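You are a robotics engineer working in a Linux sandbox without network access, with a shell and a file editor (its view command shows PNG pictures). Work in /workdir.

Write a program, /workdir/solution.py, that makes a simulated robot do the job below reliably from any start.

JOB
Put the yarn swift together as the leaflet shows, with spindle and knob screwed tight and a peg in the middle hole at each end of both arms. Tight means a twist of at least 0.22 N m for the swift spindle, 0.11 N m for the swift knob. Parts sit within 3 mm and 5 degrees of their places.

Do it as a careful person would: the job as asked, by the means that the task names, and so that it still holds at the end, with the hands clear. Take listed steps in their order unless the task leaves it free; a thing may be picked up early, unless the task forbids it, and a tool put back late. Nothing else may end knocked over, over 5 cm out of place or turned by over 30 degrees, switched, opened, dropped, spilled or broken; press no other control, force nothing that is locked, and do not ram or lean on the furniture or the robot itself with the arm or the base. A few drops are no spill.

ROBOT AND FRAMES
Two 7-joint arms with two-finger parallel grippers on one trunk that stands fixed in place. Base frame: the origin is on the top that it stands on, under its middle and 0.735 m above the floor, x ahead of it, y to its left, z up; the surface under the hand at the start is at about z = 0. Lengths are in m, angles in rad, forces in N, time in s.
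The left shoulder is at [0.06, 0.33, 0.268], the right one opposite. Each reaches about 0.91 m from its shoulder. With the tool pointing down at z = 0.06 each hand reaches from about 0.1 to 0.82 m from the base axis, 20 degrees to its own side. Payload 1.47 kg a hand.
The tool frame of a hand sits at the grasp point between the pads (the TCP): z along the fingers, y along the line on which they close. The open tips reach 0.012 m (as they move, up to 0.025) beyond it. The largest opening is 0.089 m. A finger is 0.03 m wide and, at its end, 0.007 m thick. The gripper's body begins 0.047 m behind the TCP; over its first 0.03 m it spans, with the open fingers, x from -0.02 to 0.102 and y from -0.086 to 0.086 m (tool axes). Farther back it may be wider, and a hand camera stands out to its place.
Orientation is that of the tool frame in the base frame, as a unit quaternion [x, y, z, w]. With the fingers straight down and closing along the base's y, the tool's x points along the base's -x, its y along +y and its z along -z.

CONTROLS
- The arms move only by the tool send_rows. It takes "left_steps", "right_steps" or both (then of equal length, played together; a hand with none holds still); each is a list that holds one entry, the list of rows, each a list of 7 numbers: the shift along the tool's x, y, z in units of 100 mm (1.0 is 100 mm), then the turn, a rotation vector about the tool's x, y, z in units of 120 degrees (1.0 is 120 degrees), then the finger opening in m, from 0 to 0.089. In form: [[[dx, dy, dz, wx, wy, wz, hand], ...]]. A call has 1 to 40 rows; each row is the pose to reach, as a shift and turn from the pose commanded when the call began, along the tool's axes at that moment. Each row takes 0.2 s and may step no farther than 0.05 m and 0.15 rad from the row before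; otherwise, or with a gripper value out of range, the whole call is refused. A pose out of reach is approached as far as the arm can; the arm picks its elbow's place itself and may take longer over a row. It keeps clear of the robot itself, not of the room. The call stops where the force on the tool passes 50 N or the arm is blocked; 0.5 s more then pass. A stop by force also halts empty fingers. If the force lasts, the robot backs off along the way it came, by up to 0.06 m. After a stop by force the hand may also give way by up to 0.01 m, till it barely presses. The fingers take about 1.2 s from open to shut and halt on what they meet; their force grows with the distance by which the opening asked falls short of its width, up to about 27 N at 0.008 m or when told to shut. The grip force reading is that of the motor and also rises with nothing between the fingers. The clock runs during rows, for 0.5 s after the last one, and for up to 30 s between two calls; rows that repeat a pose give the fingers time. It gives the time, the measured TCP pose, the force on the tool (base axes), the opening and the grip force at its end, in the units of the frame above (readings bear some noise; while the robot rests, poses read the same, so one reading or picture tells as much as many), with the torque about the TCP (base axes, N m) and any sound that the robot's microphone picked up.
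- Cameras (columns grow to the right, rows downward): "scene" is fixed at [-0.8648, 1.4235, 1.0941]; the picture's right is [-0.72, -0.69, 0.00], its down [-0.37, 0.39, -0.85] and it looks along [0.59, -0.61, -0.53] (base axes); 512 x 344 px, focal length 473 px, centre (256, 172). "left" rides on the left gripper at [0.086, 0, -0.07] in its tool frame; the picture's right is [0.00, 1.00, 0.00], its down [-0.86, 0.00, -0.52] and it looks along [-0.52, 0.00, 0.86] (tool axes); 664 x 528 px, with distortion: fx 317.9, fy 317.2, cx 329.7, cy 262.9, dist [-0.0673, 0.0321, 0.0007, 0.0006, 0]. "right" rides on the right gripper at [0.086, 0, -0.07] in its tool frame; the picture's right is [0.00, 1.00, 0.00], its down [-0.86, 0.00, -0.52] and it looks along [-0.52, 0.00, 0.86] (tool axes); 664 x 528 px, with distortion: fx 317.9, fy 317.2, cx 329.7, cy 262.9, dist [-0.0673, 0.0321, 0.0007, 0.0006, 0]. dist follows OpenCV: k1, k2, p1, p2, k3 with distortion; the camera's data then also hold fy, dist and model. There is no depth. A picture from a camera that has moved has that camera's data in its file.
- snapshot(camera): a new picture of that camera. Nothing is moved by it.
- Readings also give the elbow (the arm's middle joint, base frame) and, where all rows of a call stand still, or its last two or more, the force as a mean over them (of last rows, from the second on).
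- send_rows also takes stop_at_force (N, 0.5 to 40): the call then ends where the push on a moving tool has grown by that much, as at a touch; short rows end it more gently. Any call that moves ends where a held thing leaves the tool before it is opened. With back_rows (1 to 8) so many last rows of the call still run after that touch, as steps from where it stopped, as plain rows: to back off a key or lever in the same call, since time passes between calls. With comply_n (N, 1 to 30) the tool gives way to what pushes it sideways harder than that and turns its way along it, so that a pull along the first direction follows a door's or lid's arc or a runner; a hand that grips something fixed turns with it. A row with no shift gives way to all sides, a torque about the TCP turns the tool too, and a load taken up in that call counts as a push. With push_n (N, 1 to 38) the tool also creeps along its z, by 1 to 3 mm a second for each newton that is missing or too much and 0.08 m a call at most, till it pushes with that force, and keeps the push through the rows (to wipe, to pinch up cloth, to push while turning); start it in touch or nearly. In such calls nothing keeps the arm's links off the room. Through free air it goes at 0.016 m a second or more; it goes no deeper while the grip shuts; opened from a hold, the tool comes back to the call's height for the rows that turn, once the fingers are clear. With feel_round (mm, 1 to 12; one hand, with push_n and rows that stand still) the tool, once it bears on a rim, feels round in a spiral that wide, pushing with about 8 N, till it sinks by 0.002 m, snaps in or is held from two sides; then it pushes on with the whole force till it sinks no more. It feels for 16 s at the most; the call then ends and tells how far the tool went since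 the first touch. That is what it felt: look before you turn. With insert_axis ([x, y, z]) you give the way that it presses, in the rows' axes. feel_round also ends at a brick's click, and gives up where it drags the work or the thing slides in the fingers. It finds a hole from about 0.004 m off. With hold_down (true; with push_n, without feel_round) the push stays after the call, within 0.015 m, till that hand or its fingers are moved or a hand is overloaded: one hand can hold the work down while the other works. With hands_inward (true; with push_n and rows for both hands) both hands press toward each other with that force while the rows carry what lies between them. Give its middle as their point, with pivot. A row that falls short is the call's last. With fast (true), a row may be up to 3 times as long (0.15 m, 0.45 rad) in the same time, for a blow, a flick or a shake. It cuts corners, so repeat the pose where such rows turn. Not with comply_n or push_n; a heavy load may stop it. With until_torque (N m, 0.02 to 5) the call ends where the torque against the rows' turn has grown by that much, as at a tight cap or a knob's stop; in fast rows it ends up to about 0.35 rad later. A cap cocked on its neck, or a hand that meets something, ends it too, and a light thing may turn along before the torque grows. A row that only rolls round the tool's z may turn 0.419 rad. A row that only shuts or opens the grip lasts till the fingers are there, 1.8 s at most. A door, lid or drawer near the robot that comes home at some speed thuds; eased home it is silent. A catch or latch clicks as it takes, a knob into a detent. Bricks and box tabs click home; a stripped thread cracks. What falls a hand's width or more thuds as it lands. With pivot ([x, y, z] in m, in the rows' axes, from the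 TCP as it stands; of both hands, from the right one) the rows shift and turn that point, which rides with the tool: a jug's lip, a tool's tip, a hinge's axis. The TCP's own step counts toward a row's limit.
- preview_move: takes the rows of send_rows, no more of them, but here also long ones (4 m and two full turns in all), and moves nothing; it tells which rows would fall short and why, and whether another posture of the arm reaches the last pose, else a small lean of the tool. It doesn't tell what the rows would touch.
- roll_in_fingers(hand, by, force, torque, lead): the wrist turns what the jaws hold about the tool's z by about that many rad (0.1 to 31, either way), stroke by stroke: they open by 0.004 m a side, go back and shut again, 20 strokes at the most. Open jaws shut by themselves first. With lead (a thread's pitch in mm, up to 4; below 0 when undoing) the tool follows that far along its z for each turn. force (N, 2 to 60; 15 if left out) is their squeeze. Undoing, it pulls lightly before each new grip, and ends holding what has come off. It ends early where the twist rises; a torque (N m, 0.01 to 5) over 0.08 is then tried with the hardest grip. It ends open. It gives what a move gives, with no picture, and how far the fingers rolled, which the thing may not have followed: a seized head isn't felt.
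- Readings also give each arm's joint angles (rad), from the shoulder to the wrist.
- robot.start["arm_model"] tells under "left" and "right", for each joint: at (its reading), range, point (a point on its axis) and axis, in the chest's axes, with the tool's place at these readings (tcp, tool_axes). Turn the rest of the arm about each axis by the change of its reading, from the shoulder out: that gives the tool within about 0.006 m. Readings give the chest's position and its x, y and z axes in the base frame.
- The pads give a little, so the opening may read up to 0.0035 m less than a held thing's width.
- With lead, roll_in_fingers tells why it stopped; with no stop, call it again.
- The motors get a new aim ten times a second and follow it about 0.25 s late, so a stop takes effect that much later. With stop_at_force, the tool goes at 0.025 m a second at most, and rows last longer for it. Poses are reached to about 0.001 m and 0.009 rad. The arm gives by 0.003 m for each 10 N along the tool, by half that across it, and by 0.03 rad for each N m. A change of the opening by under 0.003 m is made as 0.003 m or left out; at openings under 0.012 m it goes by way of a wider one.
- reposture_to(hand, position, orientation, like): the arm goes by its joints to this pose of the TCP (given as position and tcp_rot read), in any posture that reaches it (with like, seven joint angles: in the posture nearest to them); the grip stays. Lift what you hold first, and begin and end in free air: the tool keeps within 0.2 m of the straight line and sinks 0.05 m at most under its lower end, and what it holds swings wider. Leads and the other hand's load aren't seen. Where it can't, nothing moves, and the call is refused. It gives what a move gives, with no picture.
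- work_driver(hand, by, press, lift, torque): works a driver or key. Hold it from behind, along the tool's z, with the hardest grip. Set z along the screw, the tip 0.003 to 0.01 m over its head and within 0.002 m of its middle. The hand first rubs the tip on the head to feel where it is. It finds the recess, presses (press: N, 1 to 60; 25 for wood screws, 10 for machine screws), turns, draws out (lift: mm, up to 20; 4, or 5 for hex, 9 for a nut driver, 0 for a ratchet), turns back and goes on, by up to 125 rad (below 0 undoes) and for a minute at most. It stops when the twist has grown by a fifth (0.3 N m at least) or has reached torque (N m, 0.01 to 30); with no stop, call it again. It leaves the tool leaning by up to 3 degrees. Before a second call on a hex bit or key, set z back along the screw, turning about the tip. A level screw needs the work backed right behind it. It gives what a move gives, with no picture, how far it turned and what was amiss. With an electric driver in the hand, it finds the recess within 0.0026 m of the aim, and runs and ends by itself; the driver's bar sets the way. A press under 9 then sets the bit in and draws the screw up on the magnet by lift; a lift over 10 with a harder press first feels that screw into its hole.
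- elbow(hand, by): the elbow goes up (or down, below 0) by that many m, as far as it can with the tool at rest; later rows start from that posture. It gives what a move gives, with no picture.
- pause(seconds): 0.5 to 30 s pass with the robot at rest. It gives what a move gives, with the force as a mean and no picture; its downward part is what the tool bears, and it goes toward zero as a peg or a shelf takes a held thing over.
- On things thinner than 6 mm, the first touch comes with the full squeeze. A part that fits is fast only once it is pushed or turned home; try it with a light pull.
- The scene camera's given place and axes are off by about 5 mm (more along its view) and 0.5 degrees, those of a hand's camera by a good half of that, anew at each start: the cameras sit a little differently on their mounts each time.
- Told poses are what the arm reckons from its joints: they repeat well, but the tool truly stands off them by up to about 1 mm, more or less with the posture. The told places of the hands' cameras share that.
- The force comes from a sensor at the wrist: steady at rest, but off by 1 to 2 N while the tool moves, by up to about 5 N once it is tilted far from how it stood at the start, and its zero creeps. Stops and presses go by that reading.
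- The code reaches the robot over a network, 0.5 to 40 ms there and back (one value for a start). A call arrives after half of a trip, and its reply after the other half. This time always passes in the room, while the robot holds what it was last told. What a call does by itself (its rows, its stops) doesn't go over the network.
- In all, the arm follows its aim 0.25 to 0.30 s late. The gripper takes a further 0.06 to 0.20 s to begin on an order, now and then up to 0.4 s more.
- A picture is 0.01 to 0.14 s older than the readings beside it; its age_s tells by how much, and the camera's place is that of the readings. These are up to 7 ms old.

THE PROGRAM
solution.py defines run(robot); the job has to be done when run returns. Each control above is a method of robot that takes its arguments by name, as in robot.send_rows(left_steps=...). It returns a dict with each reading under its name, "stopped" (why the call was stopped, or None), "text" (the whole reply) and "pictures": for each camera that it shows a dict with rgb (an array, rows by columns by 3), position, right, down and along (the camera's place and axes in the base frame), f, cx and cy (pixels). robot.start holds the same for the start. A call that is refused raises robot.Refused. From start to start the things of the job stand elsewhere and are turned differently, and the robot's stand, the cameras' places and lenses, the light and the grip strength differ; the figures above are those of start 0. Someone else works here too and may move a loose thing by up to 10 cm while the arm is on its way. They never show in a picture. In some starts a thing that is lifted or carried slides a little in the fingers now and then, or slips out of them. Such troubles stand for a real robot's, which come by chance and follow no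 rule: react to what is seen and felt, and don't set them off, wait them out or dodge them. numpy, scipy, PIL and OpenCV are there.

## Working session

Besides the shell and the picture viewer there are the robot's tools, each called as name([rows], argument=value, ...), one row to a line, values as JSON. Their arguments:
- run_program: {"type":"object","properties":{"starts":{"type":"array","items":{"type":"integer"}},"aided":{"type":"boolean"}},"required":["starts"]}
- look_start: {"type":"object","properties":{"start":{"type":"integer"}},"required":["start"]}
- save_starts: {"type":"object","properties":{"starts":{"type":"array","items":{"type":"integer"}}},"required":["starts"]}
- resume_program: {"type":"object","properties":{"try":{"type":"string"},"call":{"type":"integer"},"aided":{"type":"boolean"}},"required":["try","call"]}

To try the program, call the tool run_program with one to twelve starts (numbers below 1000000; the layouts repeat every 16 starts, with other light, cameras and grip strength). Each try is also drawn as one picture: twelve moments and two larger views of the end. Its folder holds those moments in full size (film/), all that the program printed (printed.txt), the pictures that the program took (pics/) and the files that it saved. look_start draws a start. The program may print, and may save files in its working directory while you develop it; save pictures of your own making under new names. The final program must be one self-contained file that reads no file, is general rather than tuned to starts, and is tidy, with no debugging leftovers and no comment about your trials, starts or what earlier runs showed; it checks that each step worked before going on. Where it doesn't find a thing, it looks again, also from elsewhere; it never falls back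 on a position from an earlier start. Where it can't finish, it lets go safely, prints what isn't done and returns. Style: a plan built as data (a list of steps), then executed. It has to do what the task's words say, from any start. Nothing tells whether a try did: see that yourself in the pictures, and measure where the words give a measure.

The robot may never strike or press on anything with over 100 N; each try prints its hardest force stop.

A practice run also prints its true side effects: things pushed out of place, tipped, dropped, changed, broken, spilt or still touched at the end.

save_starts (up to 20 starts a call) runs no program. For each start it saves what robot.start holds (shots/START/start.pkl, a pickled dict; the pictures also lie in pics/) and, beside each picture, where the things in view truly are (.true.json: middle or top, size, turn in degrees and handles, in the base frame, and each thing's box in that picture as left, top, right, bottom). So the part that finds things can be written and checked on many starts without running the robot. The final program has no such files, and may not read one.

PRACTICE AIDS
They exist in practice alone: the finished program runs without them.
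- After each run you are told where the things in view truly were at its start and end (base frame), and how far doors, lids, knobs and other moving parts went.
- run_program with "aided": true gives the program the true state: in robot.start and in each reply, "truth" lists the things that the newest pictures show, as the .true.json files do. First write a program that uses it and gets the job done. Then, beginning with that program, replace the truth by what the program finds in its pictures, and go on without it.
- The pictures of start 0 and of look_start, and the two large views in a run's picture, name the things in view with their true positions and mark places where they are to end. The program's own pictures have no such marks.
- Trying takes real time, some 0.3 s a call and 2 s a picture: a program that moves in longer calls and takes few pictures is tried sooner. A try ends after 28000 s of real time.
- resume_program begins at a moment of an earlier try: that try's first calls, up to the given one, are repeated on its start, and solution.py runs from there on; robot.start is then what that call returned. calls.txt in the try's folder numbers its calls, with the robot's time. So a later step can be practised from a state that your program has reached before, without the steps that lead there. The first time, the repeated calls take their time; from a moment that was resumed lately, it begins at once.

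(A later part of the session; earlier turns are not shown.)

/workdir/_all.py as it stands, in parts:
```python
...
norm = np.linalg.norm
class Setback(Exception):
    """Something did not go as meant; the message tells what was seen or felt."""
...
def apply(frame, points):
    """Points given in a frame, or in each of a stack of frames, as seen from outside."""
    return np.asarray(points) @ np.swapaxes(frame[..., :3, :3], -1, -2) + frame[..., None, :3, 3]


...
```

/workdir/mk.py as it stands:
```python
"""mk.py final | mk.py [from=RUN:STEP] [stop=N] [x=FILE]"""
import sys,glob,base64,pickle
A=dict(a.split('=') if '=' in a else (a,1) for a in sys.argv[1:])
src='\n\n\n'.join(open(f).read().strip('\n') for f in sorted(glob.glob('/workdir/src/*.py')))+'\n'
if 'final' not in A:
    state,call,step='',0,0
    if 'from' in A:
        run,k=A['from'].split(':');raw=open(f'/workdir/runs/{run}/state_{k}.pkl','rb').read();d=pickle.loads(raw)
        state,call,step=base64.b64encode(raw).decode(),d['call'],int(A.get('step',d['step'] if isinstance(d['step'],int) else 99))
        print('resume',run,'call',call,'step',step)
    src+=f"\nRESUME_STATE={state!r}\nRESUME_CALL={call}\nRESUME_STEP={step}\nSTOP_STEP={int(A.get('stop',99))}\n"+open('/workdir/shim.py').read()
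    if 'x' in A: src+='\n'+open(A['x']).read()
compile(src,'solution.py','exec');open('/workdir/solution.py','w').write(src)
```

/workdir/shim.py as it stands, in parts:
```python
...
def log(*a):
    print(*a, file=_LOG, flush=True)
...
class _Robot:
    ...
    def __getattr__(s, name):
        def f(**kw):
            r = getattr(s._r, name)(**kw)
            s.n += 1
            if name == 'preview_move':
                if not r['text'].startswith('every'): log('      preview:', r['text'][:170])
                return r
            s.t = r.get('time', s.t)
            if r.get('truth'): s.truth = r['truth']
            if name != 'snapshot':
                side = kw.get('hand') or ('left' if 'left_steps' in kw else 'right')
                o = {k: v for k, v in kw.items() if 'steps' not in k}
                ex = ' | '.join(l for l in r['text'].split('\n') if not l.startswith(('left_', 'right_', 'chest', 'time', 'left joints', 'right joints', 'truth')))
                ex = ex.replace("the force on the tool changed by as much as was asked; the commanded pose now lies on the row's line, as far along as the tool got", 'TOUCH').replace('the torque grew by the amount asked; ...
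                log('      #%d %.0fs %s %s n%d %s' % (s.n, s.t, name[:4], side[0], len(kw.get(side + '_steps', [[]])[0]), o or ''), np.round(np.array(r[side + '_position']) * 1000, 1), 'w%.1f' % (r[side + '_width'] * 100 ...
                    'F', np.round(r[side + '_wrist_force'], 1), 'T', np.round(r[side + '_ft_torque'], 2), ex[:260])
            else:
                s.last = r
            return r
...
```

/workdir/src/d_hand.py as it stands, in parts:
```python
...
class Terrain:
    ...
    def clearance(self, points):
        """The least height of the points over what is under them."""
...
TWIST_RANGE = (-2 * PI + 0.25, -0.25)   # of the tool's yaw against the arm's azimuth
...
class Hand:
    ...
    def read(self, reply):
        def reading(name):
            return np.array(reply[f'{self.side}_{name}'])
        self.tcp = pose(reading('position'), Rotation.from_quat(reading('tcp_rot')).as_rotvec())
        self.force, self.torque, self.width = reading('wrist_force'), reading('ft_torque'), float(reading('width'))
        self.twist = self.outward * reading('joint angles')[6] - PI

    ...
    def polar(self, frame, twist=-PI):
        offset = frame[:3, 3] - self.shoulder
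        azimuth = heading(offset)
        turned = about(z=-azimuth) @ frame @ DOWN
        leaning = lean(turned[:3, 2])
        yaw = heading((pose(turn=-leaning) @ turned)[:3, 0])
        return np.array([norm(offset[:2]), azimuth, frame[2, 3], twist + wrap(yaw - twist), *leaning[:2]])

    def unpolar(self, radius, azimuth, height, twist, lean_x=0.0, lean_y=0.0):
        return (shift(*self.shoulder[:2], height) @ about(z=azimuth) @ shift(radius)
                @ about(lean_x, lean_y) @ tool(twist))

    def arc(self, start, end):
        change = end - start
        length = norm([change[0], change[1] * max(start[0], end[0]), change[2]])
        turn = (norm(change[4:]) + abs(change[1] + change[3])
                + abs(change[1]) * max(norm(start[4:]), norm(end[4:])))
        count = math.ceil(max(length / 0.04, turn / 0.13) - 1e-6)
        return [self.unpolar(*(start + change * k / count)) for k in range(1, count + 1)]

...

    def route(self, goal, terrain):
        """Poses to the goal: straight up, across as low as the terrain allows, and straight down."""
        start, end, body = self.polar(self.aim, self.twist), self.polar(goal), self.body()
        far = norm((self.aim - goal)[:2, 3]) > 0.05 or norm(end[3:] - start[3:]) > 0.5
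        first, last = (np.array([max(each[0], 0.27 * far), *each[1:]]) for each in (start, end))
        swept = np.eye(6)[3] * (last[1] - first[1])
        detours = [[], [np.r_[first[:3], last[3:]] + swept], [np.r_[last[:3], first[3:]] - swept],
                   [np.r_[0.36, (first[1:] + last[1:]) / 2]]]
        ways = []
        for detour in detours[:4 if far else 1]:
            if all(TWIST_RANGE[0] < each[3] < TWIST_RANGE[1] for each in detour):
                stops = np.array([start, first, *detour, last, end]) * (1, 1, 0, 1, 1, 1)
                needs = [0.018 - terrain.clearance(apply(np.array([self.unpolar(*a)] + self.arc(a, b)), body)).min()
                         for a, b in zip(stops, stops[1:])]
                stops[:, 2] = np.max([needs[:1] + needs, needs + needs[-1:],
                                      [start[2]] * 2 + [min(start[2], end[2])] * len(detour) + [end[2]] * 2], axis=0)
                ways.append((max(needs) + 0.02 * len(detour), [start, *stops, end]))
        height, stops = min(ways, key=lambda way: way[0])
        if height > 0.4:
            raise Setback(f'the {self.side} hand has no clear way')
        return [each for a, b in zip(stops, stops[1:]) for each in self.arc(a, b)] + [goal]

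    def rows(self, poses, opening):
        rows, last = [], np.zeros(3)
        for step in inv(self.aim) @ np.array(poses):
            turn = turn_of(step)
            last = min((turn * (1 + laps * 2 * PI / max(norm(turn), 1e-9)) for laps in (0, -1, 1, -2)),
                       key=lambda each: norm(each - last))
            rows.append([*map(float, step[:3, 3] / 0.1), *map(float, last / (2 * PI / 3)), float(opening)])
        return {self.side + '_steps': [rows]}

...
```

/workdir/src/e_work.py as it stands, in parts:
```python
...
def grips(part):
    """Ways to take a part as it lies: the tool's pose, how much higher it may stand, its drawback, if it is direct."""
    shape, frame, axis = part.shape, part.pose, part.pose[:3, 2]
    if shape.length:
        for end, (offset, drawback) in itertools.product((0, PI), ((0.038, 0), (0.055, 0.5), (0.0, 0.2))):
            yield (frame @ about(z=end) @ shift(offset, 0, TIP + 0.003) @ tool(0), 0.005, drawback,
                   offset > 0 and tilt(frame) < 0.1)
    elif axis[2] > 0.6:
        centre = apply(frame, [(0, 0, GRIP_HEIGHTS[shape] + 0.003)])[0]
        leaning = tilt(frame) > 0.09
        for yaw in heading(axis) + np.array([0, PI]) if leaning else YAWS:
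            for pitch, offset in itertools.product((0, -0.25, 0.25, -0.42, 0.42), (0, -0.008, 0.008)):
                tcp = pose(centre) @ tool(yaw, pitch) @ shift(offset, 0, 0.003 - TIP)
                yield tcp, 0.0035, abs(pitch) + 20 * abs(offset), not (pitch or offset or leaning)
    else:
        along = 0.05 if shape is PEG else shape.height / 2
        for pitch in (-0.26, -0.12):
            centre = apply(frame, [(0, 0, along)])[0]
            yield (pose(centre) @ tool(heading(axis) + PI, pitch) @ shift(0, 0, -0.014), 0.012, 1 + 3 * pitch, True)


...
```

View /workdir/pics/a.png

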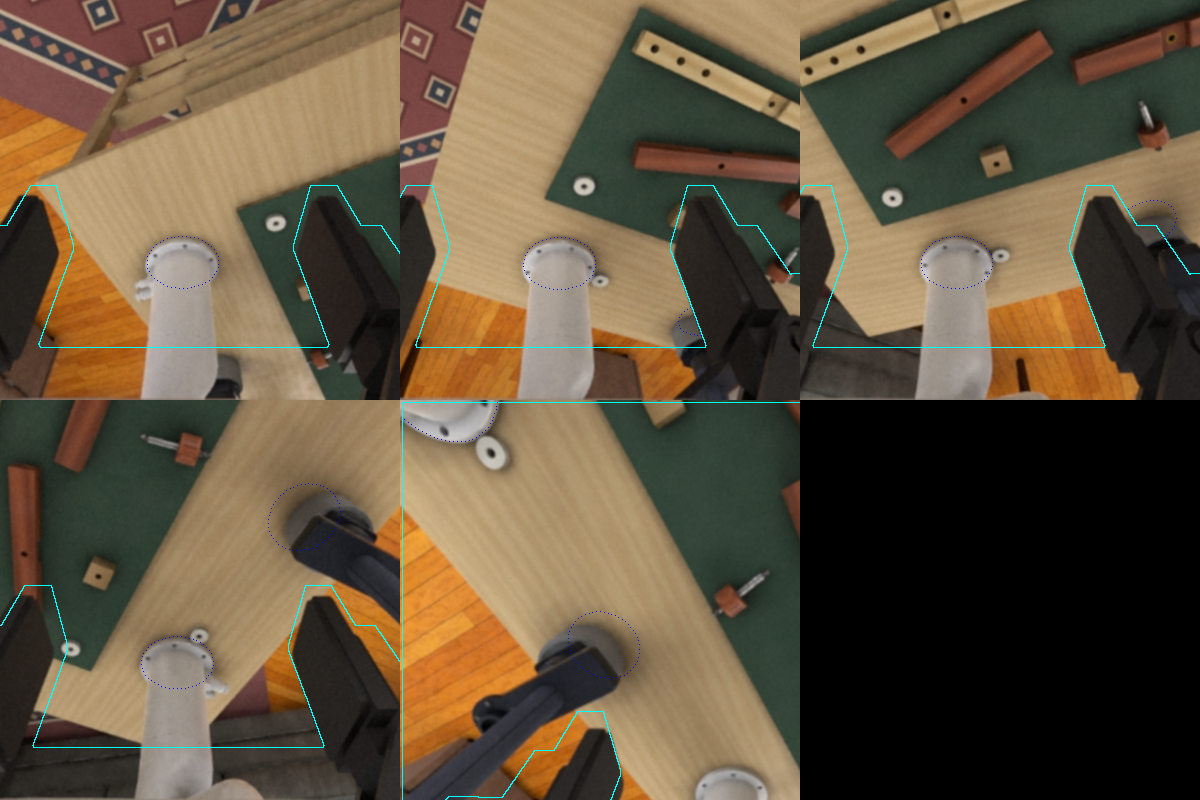

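```bash
cd /workdir && python - <<'EOF'
s=open('src/d_hand.py').read()
a=s.index('    def route(self, goal, terrain):');b=s.index('    def rows(')
s=s[:a]+'''    def ways(self, start, end, terrain, keep_out):
        """Ways between two polar poses, as (height, stops), that do their turning that far out from the shoulder."""
        body = self.body()
        first, last = (np.array([max(each[0], keep_out), *each[1:]]) for each in (start, end))
        swept = np.eye(6)[3] * (last[1] - first[1])
        for detour in ([], [np.r_[first[:3], last[3:]] + swept], [np.r_[last[:3], first[3:]] - swept],
                       [np.r_[0.36, (first[1:] + last[1:]) / 2]]):
            if all(TWIST_RANGE[0] < each[3] < TWIST_RANGE[1] for each in detour):
                stops = np.array([start, first, *detour, last, end]) * (1, 1, 0, 1, 1, 1)
                needs = [0.018 - terrain.clearance(apply(np.array([self.unpolar(*a)] + self.arc(a, b)), body)).min()
                         for a, b in zip(stops, stops[1:])]
                stops[:, 2] = np.max([needs[:1] + needs, needs + needs[-1:],
                                      [start[2]] * 2 + [min(start[2], end[2])] * len(detour) + [end[2]] * 2], axis=0)
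                yield max(needs) + 0.02 * len(detour), [start, *stops, end]

    def route(self, goal, terrain):
        """Poses to the goal: straight up, across as low as the terrain allows, and straight down."""
        start, end = self.polar(self.aim, self.twist), self.polar(goal)
        far = norm((self.aim - goal)[:2, 3]) > 0.05 or norm(end[3:] - start[3:]) > 0.5
        for keep_out in (0.27 * far, 0):
            ways = itertools.islice(self.ways(start, end, terrain, keep_out), None if far else 1)
            height, stops = min(ways, key=lambda way: way[0])
            if height < 0.4:
                return [each for a, b in zip(stops, stops[1:]) for each in self.arc(a, b)] + [goal]
        raise Setback(f'the {self.side} hand has no clear way')

'''+s[b:]
open('src/d_hand.py','w').write(s)
s=open('src/e_work.py').read()
s=s.replace("itertools.product((0, -0.25, 0.25, -0.42, 0.42), (0, -0.008, 0.008))","itertools.product((0, -0.25, 0.25, -0.42, 0.42, -0.55, 0.55), (0, -0.008, 0.008))")
open('src/e_work.py','w').write(s)
EOF
V=1 python mock.py 15 | grep -v peg; python mk.py
```

```text
spindle right [ 0.3586  1.0995  0.0395 -4.1887  0.2252  0.13  ] 0.052 True
spindle right [ 0.3586  1.0995  0.0395 -4.1887  0.2252  0.13  ] 0.052 True
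upper foot right [ 0.5897  1.027   0.037  -2.3011  0.      0.    ] 0.05 True
upper foot right [ 0.5897  1.027   0.037  -2.3011  0.      0.    ] 0.05 True
spindle left [ 0.3464 -1.046   0.0395 -2.0433 -0.2315  0.1183] 0.052 True
spindle left [ 0.3464 -1.046   0.0395 -2.0433 -0.2315  0.1183] 0.052 True
lower ring left [ 0.1836  0.1974  0.035  -3.0772  0.      0.    ] 0.048 True
lower ring left [ 0.1836  0.1974  0.035  -3.0772  0.      0.    ] 0.048 True
lower arm left [ 0.4067 -0.2408  0.037  -4.4716  0.      0.    ] 0.046 True
lower arm left [ 0.4067 -0.2408  0.037  -4.4716  0.      0.    ] 0.046 True
upper arm right [ 0.395  -0.0076  0.037  -1.5632  0.      0.    ] 0.046 True
upper arm right [ 0.395  -0.0076  0.037  -1.5632  0.      0.    ] 0.046 True
upper ring left [ 0.0857 -1.5825  0.03   -3.1299 -0.0064  0.55  ] 0.048 False
upper ring left [ 0.0857 -1.5825  0.03   -3.1299 -0.0064  0.55  ] 0.048 False
upper ring right [ 0.6236  1.2947  0.035  -3.1273  0.      0.    ] 0.048 True
upper ring right [ 0.6236  1.2947  0.035  -3.1273  0.      0.    ] 0.048 True
knob right [ 0.2326 -0.1426  0.039  -5.8787  0.      0.    ] 0.05 False
knob right [ 0.2326 -0.1426  0.039  -5.8787  0.      0.    ] 0.05 False
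knob right [ 0.2616  0.658   0.039  -0.3962  0.      0.    ] 0.05 True
knob right [ 0.2616  0.658   0.039  -0.3962  0.      0.    ] 0.05 True
```

run_program(starts=[8,15,3,0,12,9], aided=true)

```text
start 8: the program ran to its end; ended at 1048 s after 511 calls; force stops 0; side effects: none; picture: runs/017_start8/film.png
truly, at the start (base frame, m): upper swift foot middle [0.358, 0.443, 0.02], turned 113.0 degrees; bearing ring middle [0.111, 0.545, 0.004], turned -33.0 degrees; bearing ring middle [0.226, 0.554, 0.013], turned -36.0 degrees; swift arm middle [0.455, 0.345, 0.018], turned -90.0 degrees; swift arm middle [0.455, -0.145, 0.018], turned -90.0 degrees; swift peg middle [0.34, -0.16, 0.062], turned -90.0 degrees; swift peg middle [0.34, -0.208, 0.062], turned -90.0 degrees; swift peg middle [0.34, -0.256, 0.062], turned -90.0 degrees; swift peg middle [0.34, -0.304, 0.062], turned -90.0 degrees; swift spindle middle [0.268, 0.196, 0.026], turned -7.0 degrees; swift knob middle [0.245, -0.2, 0.021], turned -90.0 degrees; yarn swift leaflet middle [0.609, 0.208, 0.133], turned -91.0 degrees; lower swift foot middle [0.34, 0.1, 0.02], turned -90.0 degrees; green work board middle [0.34, 0.1, 0.014], turned -90.0 degrees
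truly, at the end (base frame, m): upper swift foot middle [0.345, 0.099, 0.02], turned -176.0 degrees; bearing ring middle [0.345, 0.099, 0.085], turned -43.0 degrees; swift arm middle [0.345, 0.099, 0.072], turned -91.0 degrees; swift arm middle [0.345, 0.099, 0.072], turned -3.0 degrees; swift peg middle [0.338, 0.252, 0.124], turned -126.0 degrees; swift peg middle [0.341, -0.208, 0.062], turned -90.0 degrees; swift peg middle [0.341, -0.256, 0.062], turned -90.0 degrees; swift peg middle [0.341, -0.304, 0.062], turned -90.0 degrees; swift spindle middle [0.345, 0.099, 0.057], turned -167.0 degrees; swift knob middle [0.345, 0.099, 0.102], turned -88.0 degrees; lower swift foot middle [0.345, 0.099, 0.02], turned -86.0 degrees; green work board middle [0.341, 0.1, 0.014], turned -90.0 degrees; yarn swift leaflet middle [0.61, 0.208, 0.133], turned -91.0 degrees
the swift is not seen where it stood
the peg 1 is nowhere to be seen
the peg 1 is nowhere to be seen
calls 511 shots 127 sim 1048 cpu 90

start 15: the program ran to its end; ended at 492 s after 275 calls; force stops 0; side effects: none; picture: runs/017_start15/film.png
truly, at the start (base frame, m): upper swift foot middle [0.354, 0.211, 0.02], turned -73.0 degrees; bearing ring middle [0.059, 0.249, 0.004], turned 169.0 degrees; bearing ring middle [0.24, 0.366, 0.013], turned 83.0 degrees; swift arm middle [0.455, 0.195, 0.018], turned -90.0 degrees; swift arm middle [0.455, -0.295, 0.018], turned -90.0 degrees; swift peg middle [0.34, -0.31, 0.062], turned -90.0 degrees; swift peg middle [0.34, -0.358, 0.062], turned -90.0 degrees; swift peg middle [0.34, -0.406, 0.062], turned -90.0 degrees; swift peg middle [0.34, -0.454, 0.062], turned -90.0 degrees; swift spindle middle [0.233, -0.01, 0.026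], turned 3.0 degrees; swift knob middle [0.298, -0.361, 0.021], turned 79.0 degrees; yarn swift leaflet middle [0.608, -0.074, 0.133], turned -90.0 degrees; lower swift foot middle [0.34, -0.05, 0.02], turned -90.0 degrees; green work board middle [0.34, -0.05, 0.014], turned -90.0 degrees
truly, at the end (base frame, m): upper swift foot middle [0.339, -0.049, 0.02], turned -177.0 degrees; bearing ring middle [0.059, 0.249, 0.004], turned 169.0 degrees; swift arm middle [0.339, -0.05, 0.072], turned -87.0 degrees; swift arm middle [0.339, -0.05, 0.072], turned -177.0 degrees; swift peg middle [0.34, -0.31, 0.062], turned -90.0 degrees; swift peg middle [0.34, -0.358, 0.062], turned -90.0 degrees; swift peg middle [0.34, -0.406, 0.062], turned -90.0 degrees; swift peg middle [0.34, -0.454, 0.062], turned -90.0 degrees; swift spindle middle [0.339, -0.05, 0.057], turned 115.0 degrees; swift knob middle [0.298, -0.361, 0.021], turned 79.0 degrees
no hand has a free way to the lower ring
no hand has a free way to the upper ring
no hand has a free way to the upper ring
no hand has a free way to the upper ring
calls 275 shots 43 sim 490 cpu 55

start 3: the program ran to its end; ended at 380 s after 221 calls; force stops 0; side effects: none; picture: runs/017_start3/film.png
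truly, at the start (base frame, m): upper swift foot middle [0.298, 0.387, 0.018], turned -85.0 degrees; bearing ring middle [0.199, 0.237, 0.013], turned -158.0 degrees; bearing ring middle [0.185, 0.288, 0.011], turned -176.0 degrees; swift arm middle [0.455, 0.195, 0.018], turned -90.0 degrees; swift arm middle [0.455, -0.295, 0.018], turned -90.0 degrees; swift peg middle [0.34, -0.31, 0.062], turned -90.0 degrees; swift peg middle [0.34, -0.358, 0.062], turned -90.0 degrees; swift peg middle [0.34, -0.406, 0.062], turned -90.0 degrees; swift peg middle [0.34, -0.454, 0.062], turned -90.0 degrees; swift spindle middle [0.28, 0.114, 0.026], turned -1.0 degrees; swift knob middle [0.26, -0.351, 0.021], turned 46.0 degrees; yarn swift leaflet middle [0.61, -0.085, 0.133], turned -88.0 degrees; lower swift foot middle [0.34, -0.05, 0.02], turned -90.0 degrees; green work board middle [0.34, -0.05, 0.014], turned -90.0 degrees
truly, at the end (base frame, m): upper swift foot middle [0.34, -0.051, 0.02], turned 1.0 degrees; bearing ring middle [0.199, 0.237, 0.013], turned -158.0 degrees; bearing ring middle [0.185, 0.288, 0.011], turned -176.0 degrees; swift arm middle [0.455, 0.195, 0.018], turned -90.0 degrees; swift arm middle [0.455, -0.295, 0.018], turned -90.0 degrees; swift peg middle [0.34, -0.31, 0.062], turned -90.0 degrees; swift peg middle [0.34, -0.358, 0.062], turned -90.0 degrees; swift peg middle [0.34, -0.406, 0.062], turned -90.0 degrees; swift peg middle [0.34, -0.454, 0.062], turned -90.0 degrees; swift spindle middle [0.34, -0.052, 0.057], turned 114.0 degrees; swift knob middle [0.26, -0.351, 0.021], turned 46.0 degrees
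no hand has a free way to the lower ring
no hand has a free way to the lower ring
no hand has a free way to the lower ring
calls 221 shots 28 sim 370 cpu 52

start 0: the program ran to its end; ended at 171 s after 72 calls; force stops 0; side effects: none; picture: runs/017_start0/film.png
truly, at the start (base frame, m): upper swift foot middle [0.28, 0.614, 0.019], turned -106.0 degrees; bearing ring middle [0.094, 0.521, 0.004], turned 94.0 degrees; bearing ring middle [0.038, 0.538, 0.004], turned -152.0 degrees; swift arm middle [0.394, 0.492, 0.018], turned -84.0 degrees; swift arm middle [0.405, -0.045, 0.018], turned -90.0 degrees; swift peg middle [0.29, -0.06, 0.062], turned -90.0 degrees; swift peg middle [0.29, -0.108, 0.062], turned -90.0 degrees; swift peg middle [0.29, -0.156, 0.062], turned -90.0 degrees; swift peg middle [0.29, -0.204, 0.062], turned -90.0 degrees; swift spindle middle [0.211, 0.286, 0.026], turned -87.0 degrees; swift knob middle [0.232, -0.086, 0.021], turned -77.0 degrees; yarn swift leaflet middle [0.569, 0.268, 0.133], turned -90.0 degrees; lower swift foot middle [0.29, 0.2, 0.02], turned -90.0 degrees; green work board middle [0.29, 0.2, 0.014], turned -90.0 degrees
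truly, at the end (base frame, m): upper swift foot middle [0.289, 0.2, 0.02], turned 180.0 degrees; bearing ring middle [0.094, 0.521, 0.004], turned 94.0 degrees; bearing ring middle [0.038, 0.538, 0.004], turned -152.0 degrees; swift arm middle [0.394, 0.492, 0.018], turned -84.0 degrees; swift arm middle [0.405, -0.045, 0.018], turned -90.0 degrees; swift peg middle [0.29, -0.06, 0.062], turned -90.0 degrees; swift peg middle [0.29, -0.108, 0.062], turned -90.0 degrees; swift peg middle [0.29, -0.156, 0.062], turned -90.0 degrees; swift peg middle [0.29, -0.204, 0.062], turned -90.0 degrees; swift spindle middle [0.214, 0.285, 0.026], turned -25.0 degrees; swift knob middle [0.232, -0.086, 0.021], turned -77.0 degrees; lower swift foot middle [0.29, 0.2, 0.02], turned -90.0 degrees; green work board middle [0.29, 0.2, 0.014], turned -90.0 degrees; yarn swift leaflet middle [0.569, 0.268, 0.133], turned -90.0 degrees
no hand has a free way to the spindle
no hand has a free way to the spindle
no hand has a free way to the spindle
calls 72 shots 22 sim 171 cpu 30

start 12: the program ran to its end; ended at 641 s after 403 calls; force stops 0; side effects: none; picture: runs/017_start12/film.png
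truly, at the start (base frame, m): upper swift foot middle [0.214, -0.04, 0.019], turned 130.0 degrees; bearing ring middle [0.175, 0.173, 0.008], turned -121.0 degrees; bearing ring middle [0.127, 0.239, 0.004], turned -175.0 degrees; swift arm middle [0.43, 0.209, 0.018], turned 98.0 degrees; swift arm middle [0.455, -0.395, 0.018], turned -90.0 degrees; swift peg middle [0.34, -0.41, 0.062], turned -90.0 degrees; swift peg middle [0.34, -0.458, 0.062], turned -90.0 degrees; swift peg middle [0.34, -0.506, 0.062], turned -90.0 degrees; swift peg middle [0.34, -0.554, 0.062], turned -90.0 degrees; swift spindle middle [0.293, 0.193, 0.026], turned 8.0 degrees; swift knob middle [0.18, -0.432, 0.017], turned -91.0 degrees; yarn swift leaflet middle [0.614, -0.172, 0.133], turned -89.0 degrees; lower swift foot middle [0.34, -0.15, 0.02], turned -90.0 degrees; green work board middle [0.34, -0.15, 0.014], turned -90.0 degrees
truly, at the end (base frame, m): upper swift foot middle [0.338, -0.149, 0.02], turned -179.0 degrees; bearing ring middle [0.127, 0.239, 0.004], turned -175.0 degrees; swift arm middle [0.338, -0.149, 0.072], turned 91.0 degrees; swift arm middle [0.338, -0.149, 0.072], turned 1.0 degrees; swift peg middle [0.34, -0.41, 0.062], turned -90.0 degrees; swift peg middle [0.34, -0.458, 0.062], turned -90.0 degrees; swift peg middle [0.34, -0.506, 0.062], turned -90.0 degrees; swift peg middle [0.34, -0.554, 0.062], turned -90.0 degrees; swift spindle middle [0.338, -0.149, 0.057], turned 46.0 degrees; swift knob middle [0.18, -0.432, 0.017], turned -91.0 degrees; lower swift foot middle [0.338, -0.149, 0.02], turned -89.0 degrees; green work board middle [0.34, -0.15, 0.014], turned -90.0 degrees; yarn swift leaflet middle [0.614, -0.172, 0.133], turned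 -89.0 degrees
the spindle does not go into its place
the lower ring is not between the fingers
no hand has a free way to the upper ring
no hand has a free way to the upper ring
no hand has a free way to the upper ring
calls 403 shots 50 sim 634 cpu 55

start 9: the program ran to its end; ended at 173 s after 69 calls; force stops 0; side effects: none; picture: runs/017_start9/film.png
truly, at the start (base frame, m): upper swift foot middle [0.303, 0.525, 0.019], turned -63.0 degrees; bearing ring middle [0.187, 0.552, 0.012], turned 65.0 degrees; swift arm middle [0.455, 0.345, 0.018], turned -90.0 degrees; swift arm middle [0.455, -0.145, 0.018], turned -90.0 degrees; swift peg middle [0.34, -0.16, 0.062], turned -90.0 degrees; swift peg middle [0.34, -0.208, 0.062], turned -90.0 degrees; swift peg middle [0.34, -0.256, 0.062], turned -90.0 degrees; swift peg middle [0.34, -0.304, 0.062], turned -90.0 degrees; swift spindle middle [0.21, 0.281, 0.026], turned 82.0 degrees; swift knob middle [0.205, -0.187, 0.021], turned 47.0 degrees; yarn swift leaflet middle [0.623, 0.064, 0.133], turned -90.0 degrees; lower swift foot middle [0.34, 0.1, 0.02], turned -90.0 degrees; green work board middle [0.34, 0.1, 0.014], turned -90.0 degrees
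truly, at the end (base frame, m): upper swift foot middle [0.339, 0.1, 0.02], turned -180.0 degrees; swift arm middle [0.455, 0.345, 0.018], turned -90.0 degrees; swift arm middle [0.455, -0.145, 0.018], turned -90.0 degrees; swift peg middle [0.34, -0.16, 0.062], turned -90.0 degrees; swift peg middle [0.34, -0.208, 0.062], turned -90.0 degrees; swift peg middle [0.34, -0.256, 0.062], turned -90.0 degrees; swift peg middle [0.34, -0.304, 0.062], turned -90.0 degrees; swift spindle middle [0.213, 0.283, 0.026], turned 29.0 degrees; swift knob middle [0.205, -0.187, 0.021], turned 47.0 degrees; lower swift foot middle [0.339, 0.1, 0.02], turned -90.0 degrees; green work board middle [0.34, 0.1, 0.014], turned -90.0 degrees; yarn swift leaflet middle [0.623, 0.064, 0.133], turned -90.0 degrees
no hand has a free way to the spindle
no hand has a free way to the spindle
no hand has a free way to the spindle
calls 69 shots 22 sim 173 cpu 34
```

```bash
cd /workdir; awk '/=== STEP 3 /,0' runs/017_start8/log.txt | grep -v "^      M\|shot \|n22 \| n1  " | cut -c1-215 | sed -e 's/ T \[[^]]*\]//' | awk '/STEP 3 /{p=1} /STEP 9 /{p=0} p' | grep -v "n12  \|n3  " | head -90
```

```text
=== STEP 3 call 100
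=== screw spindle
    sight_swift ('sh0.95', [('lower foot', '0.98', '(340.5 100.6 10.3 y90.2 t0.1)'), ('upper foot', '0.93', '(340.5 100.6 10.3 y-179.8 t0.1)'), ('spindle', '0.97', '(340.4 100.6 38.6 y44.9 t0.1)')], 'err [0.5 0.6 1.
      #105 225s send l n13 {'stop_at_force': 5} [341.  100.5  71.9] w49.9 F [ 0.3 -0.5 -0.3] 
      #107 235s send l n40 {'push_n': 7, 'until_torque': 0.15} [341.1 100.2  71.5] w33.7 F [-0.9 -0.5  7.2] 
      #109 239s send l n11  [340.6 100.5  69.2] w46.4 F [ 0.  -0.2 -0.2] 
      #110 241s send l n8  [339.7 100.6  70.2] w46.4 F [ 0.4 -0.4 -0.5] 
      #112 251s send l n40 {'push_n': 7, 'until_torque': 0.15} [340.3  99.9  69.9] w34.1 F [-2.   0.7  6.1] 
      #115 257s send l n5  [340.  100.6  70.2] w45.5 F [ 0.4 -0.5 -0.2] 
      #117 267s send l n40 {'push_n': 7, 'until_torque': 0.15} [340.2  99.9  69. ] w33.7 F [-1.3  0.7  7.8] 
      #122 283s send l n40 {'push_n': 7, 'until_torque': 0.15} [340.1  99.8  67.6] w33.2 F [-2.6 -0.4  6.8] 
      #127 298s send l n40 {'push_n': 7, 'until_torque': 0.15} [340.7  99.7  66.8] w33.2 F [-2.8  1.6  7.8] 
      #132 314s send l n40 {'push_n': 7, 'until_torque': 0.15} [340.2  99.5  66.7] w33.2 F [-2.9 -1.   6.2] 
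      #137 329s send l n40 {'push_n': 7, 'until_torque': 0.15} [340.3  99.4  65.1] w33.7 F [-0.6 -0.5  0.9] stopped in row 33 (left hand): TORQUE
      #138 339s send l n40 {'push_n': 20, 'until_torque': 0.4} [340.5  98.3  54.9] w33.7 F [-1.  -0.4  0.7] stopped in row 32 (left hand): TORQUE
      #140 342s send l n5  [340.5  98.2 104.9] w48.4 F [ 0.3  0.  -0.2] 
    sight_swift ('sh0.85', [('lower foot', '0.87', '(341.6 99.8 9.8 y93.5 t0.1)'), ('upper foot', '0.82', '(341.6 99.8 9.8 y-176.5 t0.1)'), ('spindle', '0.97', '(341.6 99.8 31.8 y93.1 t0.1)')], 'err [-0.4 -0.2  0.8]
=== STEP 4 call 141
=== put lower ring
    choose_grasp ('lower ring', 'left', [0.28, 0.935, 0.035, -3.029, 0.0, 0.0], 0.048, np.True_) 1.3s
      #144 350s send l n8  [226.5 555.4  85.1] w48.4 F [ 0.  -0.5 -0.2] 
    locate ('lower ring', 'q1.00', '(226.2 553.8 9.1 y-3.7 t0.0)', 'err [ 0.2 -0.2  0.1] true [0.226, 0.554, 0.013] y-36 t0') 0.1s
    choose_grasp ('lower ring', 'left', [0.279, 0.932, 0.035, -3.026, 0.0, 0.0], 0.048, np.True_) 0.7s
      #148 356s send l n13 {'stop_at_force': 5} [226.6 554.2  35.3] w48.4 F [ 0.2 -0.8 -0.3] 
    close_on ('lower ring', 'sh1.00', '(226.5 553.8 9.4 y-3.8 t0.1)', 'err [ 0.5 -0.2  0.4] true [0.226, 0.554, 0.013] y-36 t0', 'grip', '(-0.5 -0.0 26.0 y63.8 t179.6)') 0.1s
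      #151 359s send l n7  [226.3 554.1  55.5] w29.7 F [ 0.2 -0.1 -0.5] 
      #153 364s send l n21  [341.6  99.4 157.4] w29.7 F [ 0.1 -0.2 -0.3] 
    sight_load ('sh0.95', 'grip', '(-0.3 0.1 25.8 y63.8 t179.1)', 'err [-0.2 -0.7  0.6] true [0.342, 0.1, 0.135] y-44 t0') 0.0s
    sight_swift ('sh0.98', [('lower foot', '0.98', '(341.7 99.8 9.2 y93.5 t0.1)'), ('upper foot', '0.98', '(341.7 99.8 9.2 y-176.5 t0.1)'), ('spindle', '1.00', '(341.6 99.8 31.2 y93.2 t0.1)')], 'err [-0.4 -0.2  0.2]
      #155 366s send l n5  [341.7  99.9 129.9] w29.7 F [ 0.  -0.3 -0.5] 
      #156 368s send l n9 {'stop_at_force': 3} [341.9 100.1 121.3] w29.7 F [ 0.1 -0.2 -0.5] 
      #160 377s send l n21 {'stop_at_force': 5} [341.2  99.8  81.4] w29.7 F [ 0.7 -0.5  0.5] stopped in row 21 (left hand): TOUCH
    feel_in (True, 'goal', '(341.4 99.8 81.4 y52.0 t179.0)', 'off', array([-0.2,  0. ,  0. ])) 0.1s
      #161 378s send l n2  [341.2  99.7  81.4] w29.7 F [ 0.4 -0.5  0.2] 
      #163 381s send l n5  [341.4 100.1 132. ] w43.6 F [-0.1 -0.3 -0.5] 
    sight_swift ('sh0.98', [('lower foot', '0.99', '(341.6 99.7 9.0 y93.5 t0.1)'), ('upper foot', '0.97', '(341.6 99.7 9.0 y-176.5 t0.1)'), ('lower ring', '0.96', '(341.5 99.7 55.4 y-11.8 t0.1)')], 'err [-0.5 -0.3  
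=== STEP 5 call 164
=== put lower arm
    choose_grasp ('lower arm', 'left', [0.396, -0.058, 0.037, -1.516, 0.001, -0.0], 0.046, np.True_) 0.0s
      #166 384s send l n11  [455.4 307.1  86.4] w43.6 F [ 0.5 -0.6 -0.6] 
    locate ('lower arm', 'q1.00', '(455.7 344.6 9.4 y89.8 t0.1)', 'err [ 0.7 -0.4  0.4] true [0.455, 0.345, 0.018] y-90 t0') 1.7s
    choose_grasp ('lower arm', 'left', [0.396, -0.059, 0.037, -1.515, -0.001, -0.0], 0.046, np.True_) 0.0s
      #171 392s send l n13 {'stop_at_force': 5} [455.9 306.7  37.3] w46.9 F [ 0.8 -0.6 -0.1] 
    close_on ('lower arm', 'sh0.90', '(455.5 345.1 9.6 y89.8 t0.0)', 'err [-0.5  0.1  0.6] true [0.456, 0.345, 0.018] y-90 t0', 'grip', '(38.3 0.0 27.6 y0.0 t179.8)') 0.4s
      #174 395s send l n7  [455.6 306.5  57.1] w27.9 F [ 0.3 -0.6 -1.5] 
      #176 398s send l n13  [343.7  61.5 157.1] w27.9 F [ 0.  -0.4 -1.7] 
    sight_load ('sh0.73', 'grip', '(38.5 0.2 27.6 y-0.0 t179.8)', 'err [-0.6  0.9  0.5] true [0.342, 0.099, 0.138] y-86 t0') 0.0s
    sight_swift ('sh0.79', [('lower foot', '0.00', '(341.5 99.8 9.3 y93.6 t0.1)'), ('upper foot', '0.79', '(341.5 99.8 9.3 y-176.5 t0.1)'), ('lower ring', '0.00', '(341.4 99.8 55.7 y-11.8 t0.1)')], 'err [-0.5 -0.2  
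      #178 400s send l n5  [343.8  61.6 131.7] w27.9 F [ 0.5 -0.6 -1.4] 
      #179 403s send l n9 {'stop_at_force': 3} [343.6  61.6 122.5] w27.9 F [ 0.2 -0.7 -2. ] 
      #180 404s send l n18 {'stop_at_force': 5} [343.9  61.4 118.6] w27.9 F [ 0.4 -0.3  0. ] stopped in row 5 (left hand): TOUCH
      #183 408s send l n17 {'stop_at_force': 5} [344.2  61.3 118.6] w27.9 F [ 0.2 -0.5 -0.2] stopped in row 4 (left hand): TOUCH
      #186 415s send l n17 {'stop_at_force': 5} [344.2  61.8  91.2] w27.9 F [-0.2 -1.   0.5] stopped in row 17 (left hand): TOUCH
    feel_in (True, 'goal', '(343.7 61.4 91.4 y93.6 t179.9)', 'off', array([ 0.5,  0.4, -0.2])) 0.1s
      #187 416s send l n2  [344.1  61.8  91.7] w27.9 F [ 0.3 -0.8 -1.3] 
      #189 418s send l n5  [344.   61.7 142.4] w42.5 F [ 0.6 -0.3 -0.3] 
    sight_swift ('sh0.89', [('lower foot', '0.00', '(342.3 99.5 9.6 y93.6 t0.0)'), ('upper foot', '0.76', '(342.3 99.5 9.6 y-176.5 t0.0)'), ('lower arm', '0.99', '(342.2 99.5 64.0 y93.7 t0.0)'), ('lower ring', '0.00
=== STEP 6 call 190
=== put upper arm
    choose_grasp ('upper arm', 'left', [0.589, -0.833, 0.037, -3.877, 0.001, -0.0], 0.046, np.True_) 0.0s
      #193 426s send l n7  [ 456.5 -104.8   87.5] w42.5 F [ 0.2 -0.4 -0.3] 
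    locate ('upper arm', 'q1.00', '(454.8 -145.3 9.4 y89.9 t0.1)', 'err [-0.2 -0.3  0.4] true [0.455, -0.145, 0.018] y-90 t180') 0.5s
    choose_grasp ('upper arm', 'left', [0.589, -0.836, 0.037, -3.877, 0.001, 0.001], 0.046, np.True_) 0.0s
      #198 432s send l n13 {'stop_at_force': 5} [ 455.  -107.    37.5] w46.4 F [ 0.2 -0.7 -0.1] 
    close_on ('upper arm', 'sh0.88', '(454.9 -145.0 9.5 y89.8 t0.1)', 'err [-1.1 -0.   0.5] true [0.456, -0.145, 0.018] y-90 t180', 'grip', '(38.0 0.0 28.3 y-180.0 t179.8)') 0.3s
      #201 436s send l n6  [ 455.4 -106.8   57.3] w27.9 F [ 0.4 -0.5 -1.3] 
      #203 440s send l n19  [304.8  96.8 150.6] w27.9 F [ 0.5 -0.5 -1.9] 
    sight_load ('sh0.98', 'grip', '(39.3 0.1 27.4 y-179.8 t179.3)', 'err [-1.  -0.8  1.2] true [0.345, 0.1, 0.131] y3 t180') 0.0s
    sight_swift ('sh0.88', [('lower foot', '0.53', '(342.1 99.5 9.2 y94.0 t0.0)'), ('upper foot', '0.00', '(342.1 99.5 9.2 y-176.2 t0.0)'), ('lower arm', '0.96', '(342.1 99.4 63.6 y93.7 t0.0)'), ('lower ring', '0.00
      #205 442s send l n5  [302.9  97.3 122.5] w27.9 F [ 0.3 -0.8 -1.4] 
      #206 445s send l n9 {'stop_at_force': 3} [302.8  97.2 113.5] w27.9 F [ 0.5 -0.6 -1.2] 
      #207 448s send l n13 {'stop_at_force': 5} [302.8  96.7  91.4] w27.9 F [-0.2 -0.2  1.2] stopped in row 13 (left hand): TOUCH
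    feel_in (True, 'goal', '(303.2 96.8 91.4 y4.0 t179.4)', 'off', array([-0.4, -0.1,  0. ])) 0.0s
      #208 449s send l n2  [302.9  96.8  91.9] w27.9 F [ 0.2 -0.8 -1.1] 
      #210 452s send l n5  [302.6  97.2 142.6] w42.5 F [ 0.2 -0.8 -0.4] 
    sight_swift ('sh0.91', [('lower foot', '0.61', '(342.0 99.9 9.2 y93.8 t0.0)'), ('upper foot', '0.00', '(342.0 99.9 9.2 y-176.2 t0.0)'), ('lower arm', '0.96', '(342.0 99.9 63.6 y93.9 t0.0)'), ('upper arm', '0.99'
=== STEP 7 call 211
=== put upper ring
    choose_grasp ('upper ring', 'left', [0.223, 1.337, 0.026, -3.17, 0.0, 0.0], 0.048, np.True_) 0.4s
      #214 459s send l n2  [112.7 547.   76.6] w42.5 F [ 0.3 -0.6 -0.6] 
    locate ('upper ring', 'q1.00', '(110.8 544.7 0.1 y-4.6 t0.0)', 'err [-0.2 -0.3  0.1] true [0.111, 0.545, 0.004] y-33 t0') 0.1s
    choose_grasp ('upper ring', 'left', [0.221, 1.338, 0.026, -3.171, 0.0, 0.0], 0.048, np.True_) 0.4s
      #219 465s send l n13 {'stop_at_force': 5} [110.8 544.8  26.4] w48.4 F [ 0.4 -0.8 -0.1] 
    close_on ('upper ring', 'sh0.97', '(111.0 544.6 0.4 y-4.6 t0.1)', 'err [ 0.1 -0.4  0.4] true [0.111, 0.545, 0.004] y-33 t0', 'grip', '(-0.3 0.0 25.9 y79.5 t179.8)') 0.1s
      #222 468s send l n7  [111.5 544.7  46.4] w29.3 F [ 0.1 -0.5 -0.6] 
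    sight_load ('sh1.00', 'grip', '(0.2 0.1 25.6 y79.5 t179.3)', 'err [-0.4 -0.9  0.3] true [0.343, 0.102, 0.134] y-40 t0') 0.0s
    sight_swift ('sh0.69', [('lower foot', '0.73', '(341.8 100.1 9.2 y92.9 t0.1)'), ('upper foot', '0.20', '(341.8 100.1 9.2 y-176.3 t0.1)'), ('lower arm', '0.92', '(341.9 100.1 63.6 y93.8 t0.1)'), ('upper arm', '0.
      #227 476s send l n5  [342.3 100.  130. ] w29.3 F [0.3 0.1 0.1] 
      #228 479s send l n10 {'stop_at_force': 3} [342.1  99.7 124.1] w29.3 F [ 0.5 -0.5  0.4] stopped in row 9 (left hand): TOUCH
      #231 483s send l n10 {'stop_at_force': 3} [342.2 100.9 125.2] w29.3 F [ 0.1 -0.4 -0.2] stopped in row 7 (left hand): TOUCH
```

```bash
cd /workdir && cat > lg.py <<'EOF'
"""lg.py RUN from to [all]: compact log between calls"""
import sys,re
run,a,b=sys.argv[1],int(sys.argv[2]),int(sys.argv[3]);al=len(sys.argv)>4;n=0
for l in open(f'/workdir/runs/{run}/log.txt'):
    m=re.match(r'\s+#(\d+) ',l)
    if m: n=int(m.group(1))
    if not a<=n<=b: continue
    if l.startswith('      M') and not (al and sys.argv[4]=='M'): continue
    if m and 'shot' in l: print('  '+l.strip(),end=' ');continue
    if m and not al and '{' not in l and 'stopped' not in l: continue
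    if m and not al and 'stopped' not in l and "'stop_at_force': 5}" in l: continue
    l=re.sub(r' T \[[^]]*\]','',l) if not al else l
    l=re.sub(r"\((\w+) hand\)|np\.|'|array| \d+\.\ds$|true \[[^]]*\]",'',l.rstrip())
    l=l.replace('stop_at_force: ','saf').replace('until_torque: ','ut').replace('push_n: ','p').replace('stopped in row ','@').replace('lower ','l').replace('upper ','u').replace('preview: ','pv ').replace(' hand would fall short: ',' ')
    l=re.sub(r' t0\.[0-2]\)',')',l);l=re.sub(r'\s+',' ',l).replace('[ ','[')
    print(l[:int(__import__('os').environ.get('W',210))])
EOF
python lg.py 017_start8 227 440
```

```text
 #228 479s send l n10 {saf3} [342.1 99.7 124.1] w29.3 F [0.5 -0.5 0.4] @9 : TOUCH
 #231 483s send l n10 {saf3} [342.2 100.9 125.2] w29.3 F [0.1 -0.4 -0.2] @7 : TOUCH
 #234 488s send l n10 {saf3} [342. 98.8 121.2] w29.3 F [0.4 -0.4 -0.6]
 #235 490s send l n9 {saf5} [341.8 98.7 107.1] w29.3 F [0.3 -0.5 0.7] @9 : TOUCH
 feel_in (True, goal, (341.8 99.6 107.2 y67.7 t179.3), off, ([0. , -0.9, -0.1]))
  #239 shot 43 left  sight_swift (sh0.72, [(lfoot, 0.65, (341.9 99.9 9.0 y92.6)), (ufoot, 0.23, (341.9 99.9 9.0 y-173.5)), (larm, 0.93, (342.0 99.9 63.4 y93.9)), (uarm, 0.72, (342.0 99.9 63.4 y-176.2)), (uring, 0.95, (342.1 99.9 8
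=== STEP 8 call 239
=== put knob
 choose_grasp (knob, left, [0.561, -1.234, 0.039, -3.217, 0.0, 0.0], 0.05, True_)
  #244 shot 44 left  locate (knob, q0.98, (244.0 -201.1 9.0 y6.7), err [-2. -1.1 0. ] y-90 t0)
 choose_grasp (knob, left, [0.562, -1.237, 0.039, -3.213, 0.0, 0.0], 0.05, True_)
  #248 shot 45 left  close_on (knob, sh0.76, (243.8 -200.7 9.2 y6.6), err [-2.2 -0.7 0.2] y-90 t0, grip, (-0.6 0.0 29.2 y-81.7 t179.8))
  #253 shot 46 left  sight_load (sh0.62, grip, (-0.7 -0.1 29.3 y-81.7 t179.8), err [0.1 0.3 0.6] y-93 t0)
 sight_swift (sh0.68, [(lfoot, 0.89, (343.2 99.7 11.0 y93.7)), (ufoot, 0.25, (343.2 99.7 11.0 y-171.9)), (larm, 0.95, (343.2 99.8 65.4 y93.9)), (uarm, 0.59, (343.2 99.8 65.4 y-175.9)), (uring, 0.91, (343.2 99.8
 #255 519s send l n9 {saf3} [341.9 99.4 128. ] w31.7 F [-2.3 -1.2 -2.1] @8 : TOUCH
 feel_in (True, goal, (343.2 99.1 120.6 y-77.2 t179.9), off, ([-1. , -0.1, 7.4]))
 #257 523s send l n17 {p5, ut0.15} [342.3 99.9 127.1] w31.7 F [-3.1 3.3 3.7]
 #259 526s send l n11 {saf2} [342.3 99.9 127.1] w31.7 F [-0.1 -0.4 -0.6] @3 : TOUCH
  #263 shot 47 left  sight_swift (sh0.84, [(lfoot, 0.40, (343.2 99.6 11.9 y93.9)), (ufoot, 1.00, (343.2 99.6 11.9 y-176.0)), (larm, 0.86, (343.2 99.6 66.3 y94.1)), (uarm, 0.94, (343.2 99.6 66.3 y-176.0)), (uring, 1.00, (343.2 99.6
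=== STEP 9 call 263
=== screw knob
  #267 shot 48 left  sight_swift (sh0.74, [(lfoot, 0.00, (343.7 99.7 11.9 y93.8)), (ufoot, 0.23, (343.7 99.7 11.9 y-176.2)), (larm, 0.95, (343.6 99.7 66.3 y93.9)), (uarm, 0.72, (343.6 99.7 66.3 y-176.1)), (uring, 0.83, (343.5 99.7
 #271 557s send l n40 {p7, ut0.15} [343.2 99.5 133. ] w31.7 F [-2.2 2.7 7.4]
 #276 573s send l n40 {p7, ut0.15} [343.3 99.5 132.1] w31.9 F [-2. 2.4 7.7]
 #281 590s send l n40 {p7, ut0.15} [342.9 99.7 130.9] w31.7 F [-2.9 0.4 7.1]
 #286 607s send l n40 {p7, ut0.15} [343.5 99.6 130.5] w31.9 F [-0.9 2.4 7. ]
 #291 623s send l n40 {p7, ut0.15} [343.6 99.5 129.3] w31.9 F [-1. 2.7 6.3]
 #296 639s send l n40 {p7, ut0.15} [343. 99.6 128.6] w31.7 F [-2.7 0.6 6.9]
 #301 656s send l n40 {p7, ut0.15} [344.3 99. 127. ] w31.7 F [0.2 2.9 6.6]
 #306 666s send l n40 {p7, ut0.15} [345.2 99.3 127.5] w31.9 F [1.3 -0.7 0. ] @11 : TORQUE
 #307 671s send l n40 {p12, ut0.24} [345.6 99. 127.4] w31.9 F [0.6 -0.3 0. ] @14 : TORQUE
  #310 shot 49 left  sight_swift (sh0.88, [(lfoot, 0.98, (344.9 98.6 11.4 y93.5)), (ufoot, 0.74, (344.9 98.6 11.4 y-176.1)), (larm, 0.94, (344.7 98.7 65.8 y94.1)), (uarm, 0.77, (344.7 98.7 65.8 y-175.5)), (uring, 0.00, (344.6 98.8
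=== STEP 10 call 310
=== put peg 1
 choose_grasp (peg 1, left, [0.564, -1.049, 0.107, -3.139, 0.0, 0.0], 0.038, True_)
  #314 shot 50 left  locate (peg 1, q0.97, (340.1 -160.4 27.0 y1.8), err [-0.9 -0.4 -0.2] y-90 t0)
 choose_grasp (peg 1, left, [0.565, -1.052, 0.107, -3.137, 0.0, 0.0], 0.038, True_)
  #318 shot 51 left  close_on (peg 1, sh0.90, (340.0 -160.5 27.1 y1.9), err [-1. -0.5 -0.1] y-90 t0, grip, (-0.2 -0.0 79.3 y-61.7 t180.0))
  #323 shot 52 left  sight_load (sh0.73, grip, (-0.2 0.2 78.9 y-61.7 t179.6), err [1. 0.7 1.7] y-88 t0)
 sight_swift (sh0.72, [(lfoot, 0.87, (345.4 98.9 11.6 y94.0)), (ufoot, 0.34, (345.4 98.9 11.6 y-178.4)), (larm, 0.92, (345.2 98.9 66.0 y94.2)), (uarm, 0.65, (345.2 98.9 66.0 y-175.3)), (uring, 0.00, (345.2 99.0
 #325 699s send l n10 {saf3} [334.9 243.3 173.8] w19.1 F [0.4 -0.3 -0.2]
 feel_in (True, goal, (334.9 243.2 162.8 y-57.5 t179.7), off, ([-0.5, 0.4, 7.7]))
 #327 705s send l n22 {saf8} [334.6 244.4 153.6] w19.1 F [0.6 1. 1.4] @22 : TOUCH
  #331 shot 53 left  ! sight_swift the swift is not seen where it stood
 !! the swift is not seen where it stood
=== STEP 10r1 call 331
=== put peg 1
 choose_grasp (peg 1, left, [0.288, -0.305, 0.175, -3.884, 0.0, 0.0], 0.038, True_)
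  #335 shot 54 left  search (peg 1, None)
  #337 shot 55 left   #339 shot 56 left  search (peg 1, None)
  #341 shot 57 left   #343 shot 58 left   #345 shot 59 left   #347 shot 60 left   #351 shot 61 right   #353 shot 62 right   #355 shot 63 right   #357 shot 64 right  search (peg 1, None)
  #361 shot 65 left   #363 shot 66 left   #365 shot 67 left   #367 shot 68 left   #371 shot 69 right   #373 shot 70 right   #375 shot 71 right   #377 shot 72 right  search (peg 1, (q0.67, (357.0 308.6 28.3 y0.4 t12.9), err [12.4 56.4 -61.8] y-125 t19))
 locate (peg 1, q0.08, (357.0 308.6 28.3 y0.4 t12.9), err [12.4 56.4 -61.8] y-125 t19)
 choose_grasp (peg 1, left, [0.285, -0.065, 0.11, -3.316, 0.0, 0.0], 0.038, False)
  #382 shot 73 left  search (peg 1, None)
  #384 shot 74 left   #386 shot 75 left  search (peg 1, None)
  #388 shot 76 left   #390 shot 77 left   #392 shot 78 left   #394 shot 79 left   #398 shot 80 right   #400 shot 81 right   #402 shot 82 right   #404 shot 83 right  search (peg 1, None)
  #408 shot 84 left   #410 shot 85 left   #412 shot 86 left   #414 shot 87 left   #418 shot 88 right   #420 shot 89 right   #422 shot 90 right   #424 shot 91 right  search (peg 1, (q0.76, (356.7 307.4 28.9 y0.7 t13.6), err [11.1 58.3 -61.3] y-126 t18))
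 locate (peg 1, q0.04, (356.7 307.4 28.9 y0.7 t13.6), err [11.1 58.3 -61.3] y-126 t18)
 choose_grasp (peg 1, left, [0.285, -0.062, 0.11, -3.446, 0.0, 0.0], 0.038, False)
  #429 shot 92 left  search (peg 1, None)
  #431 shot 93 left   #433 shot 94 left  search (peg 1, None)
  #435 shot 95 left   #437 shot 96 left   #439 shot 97 left 
```

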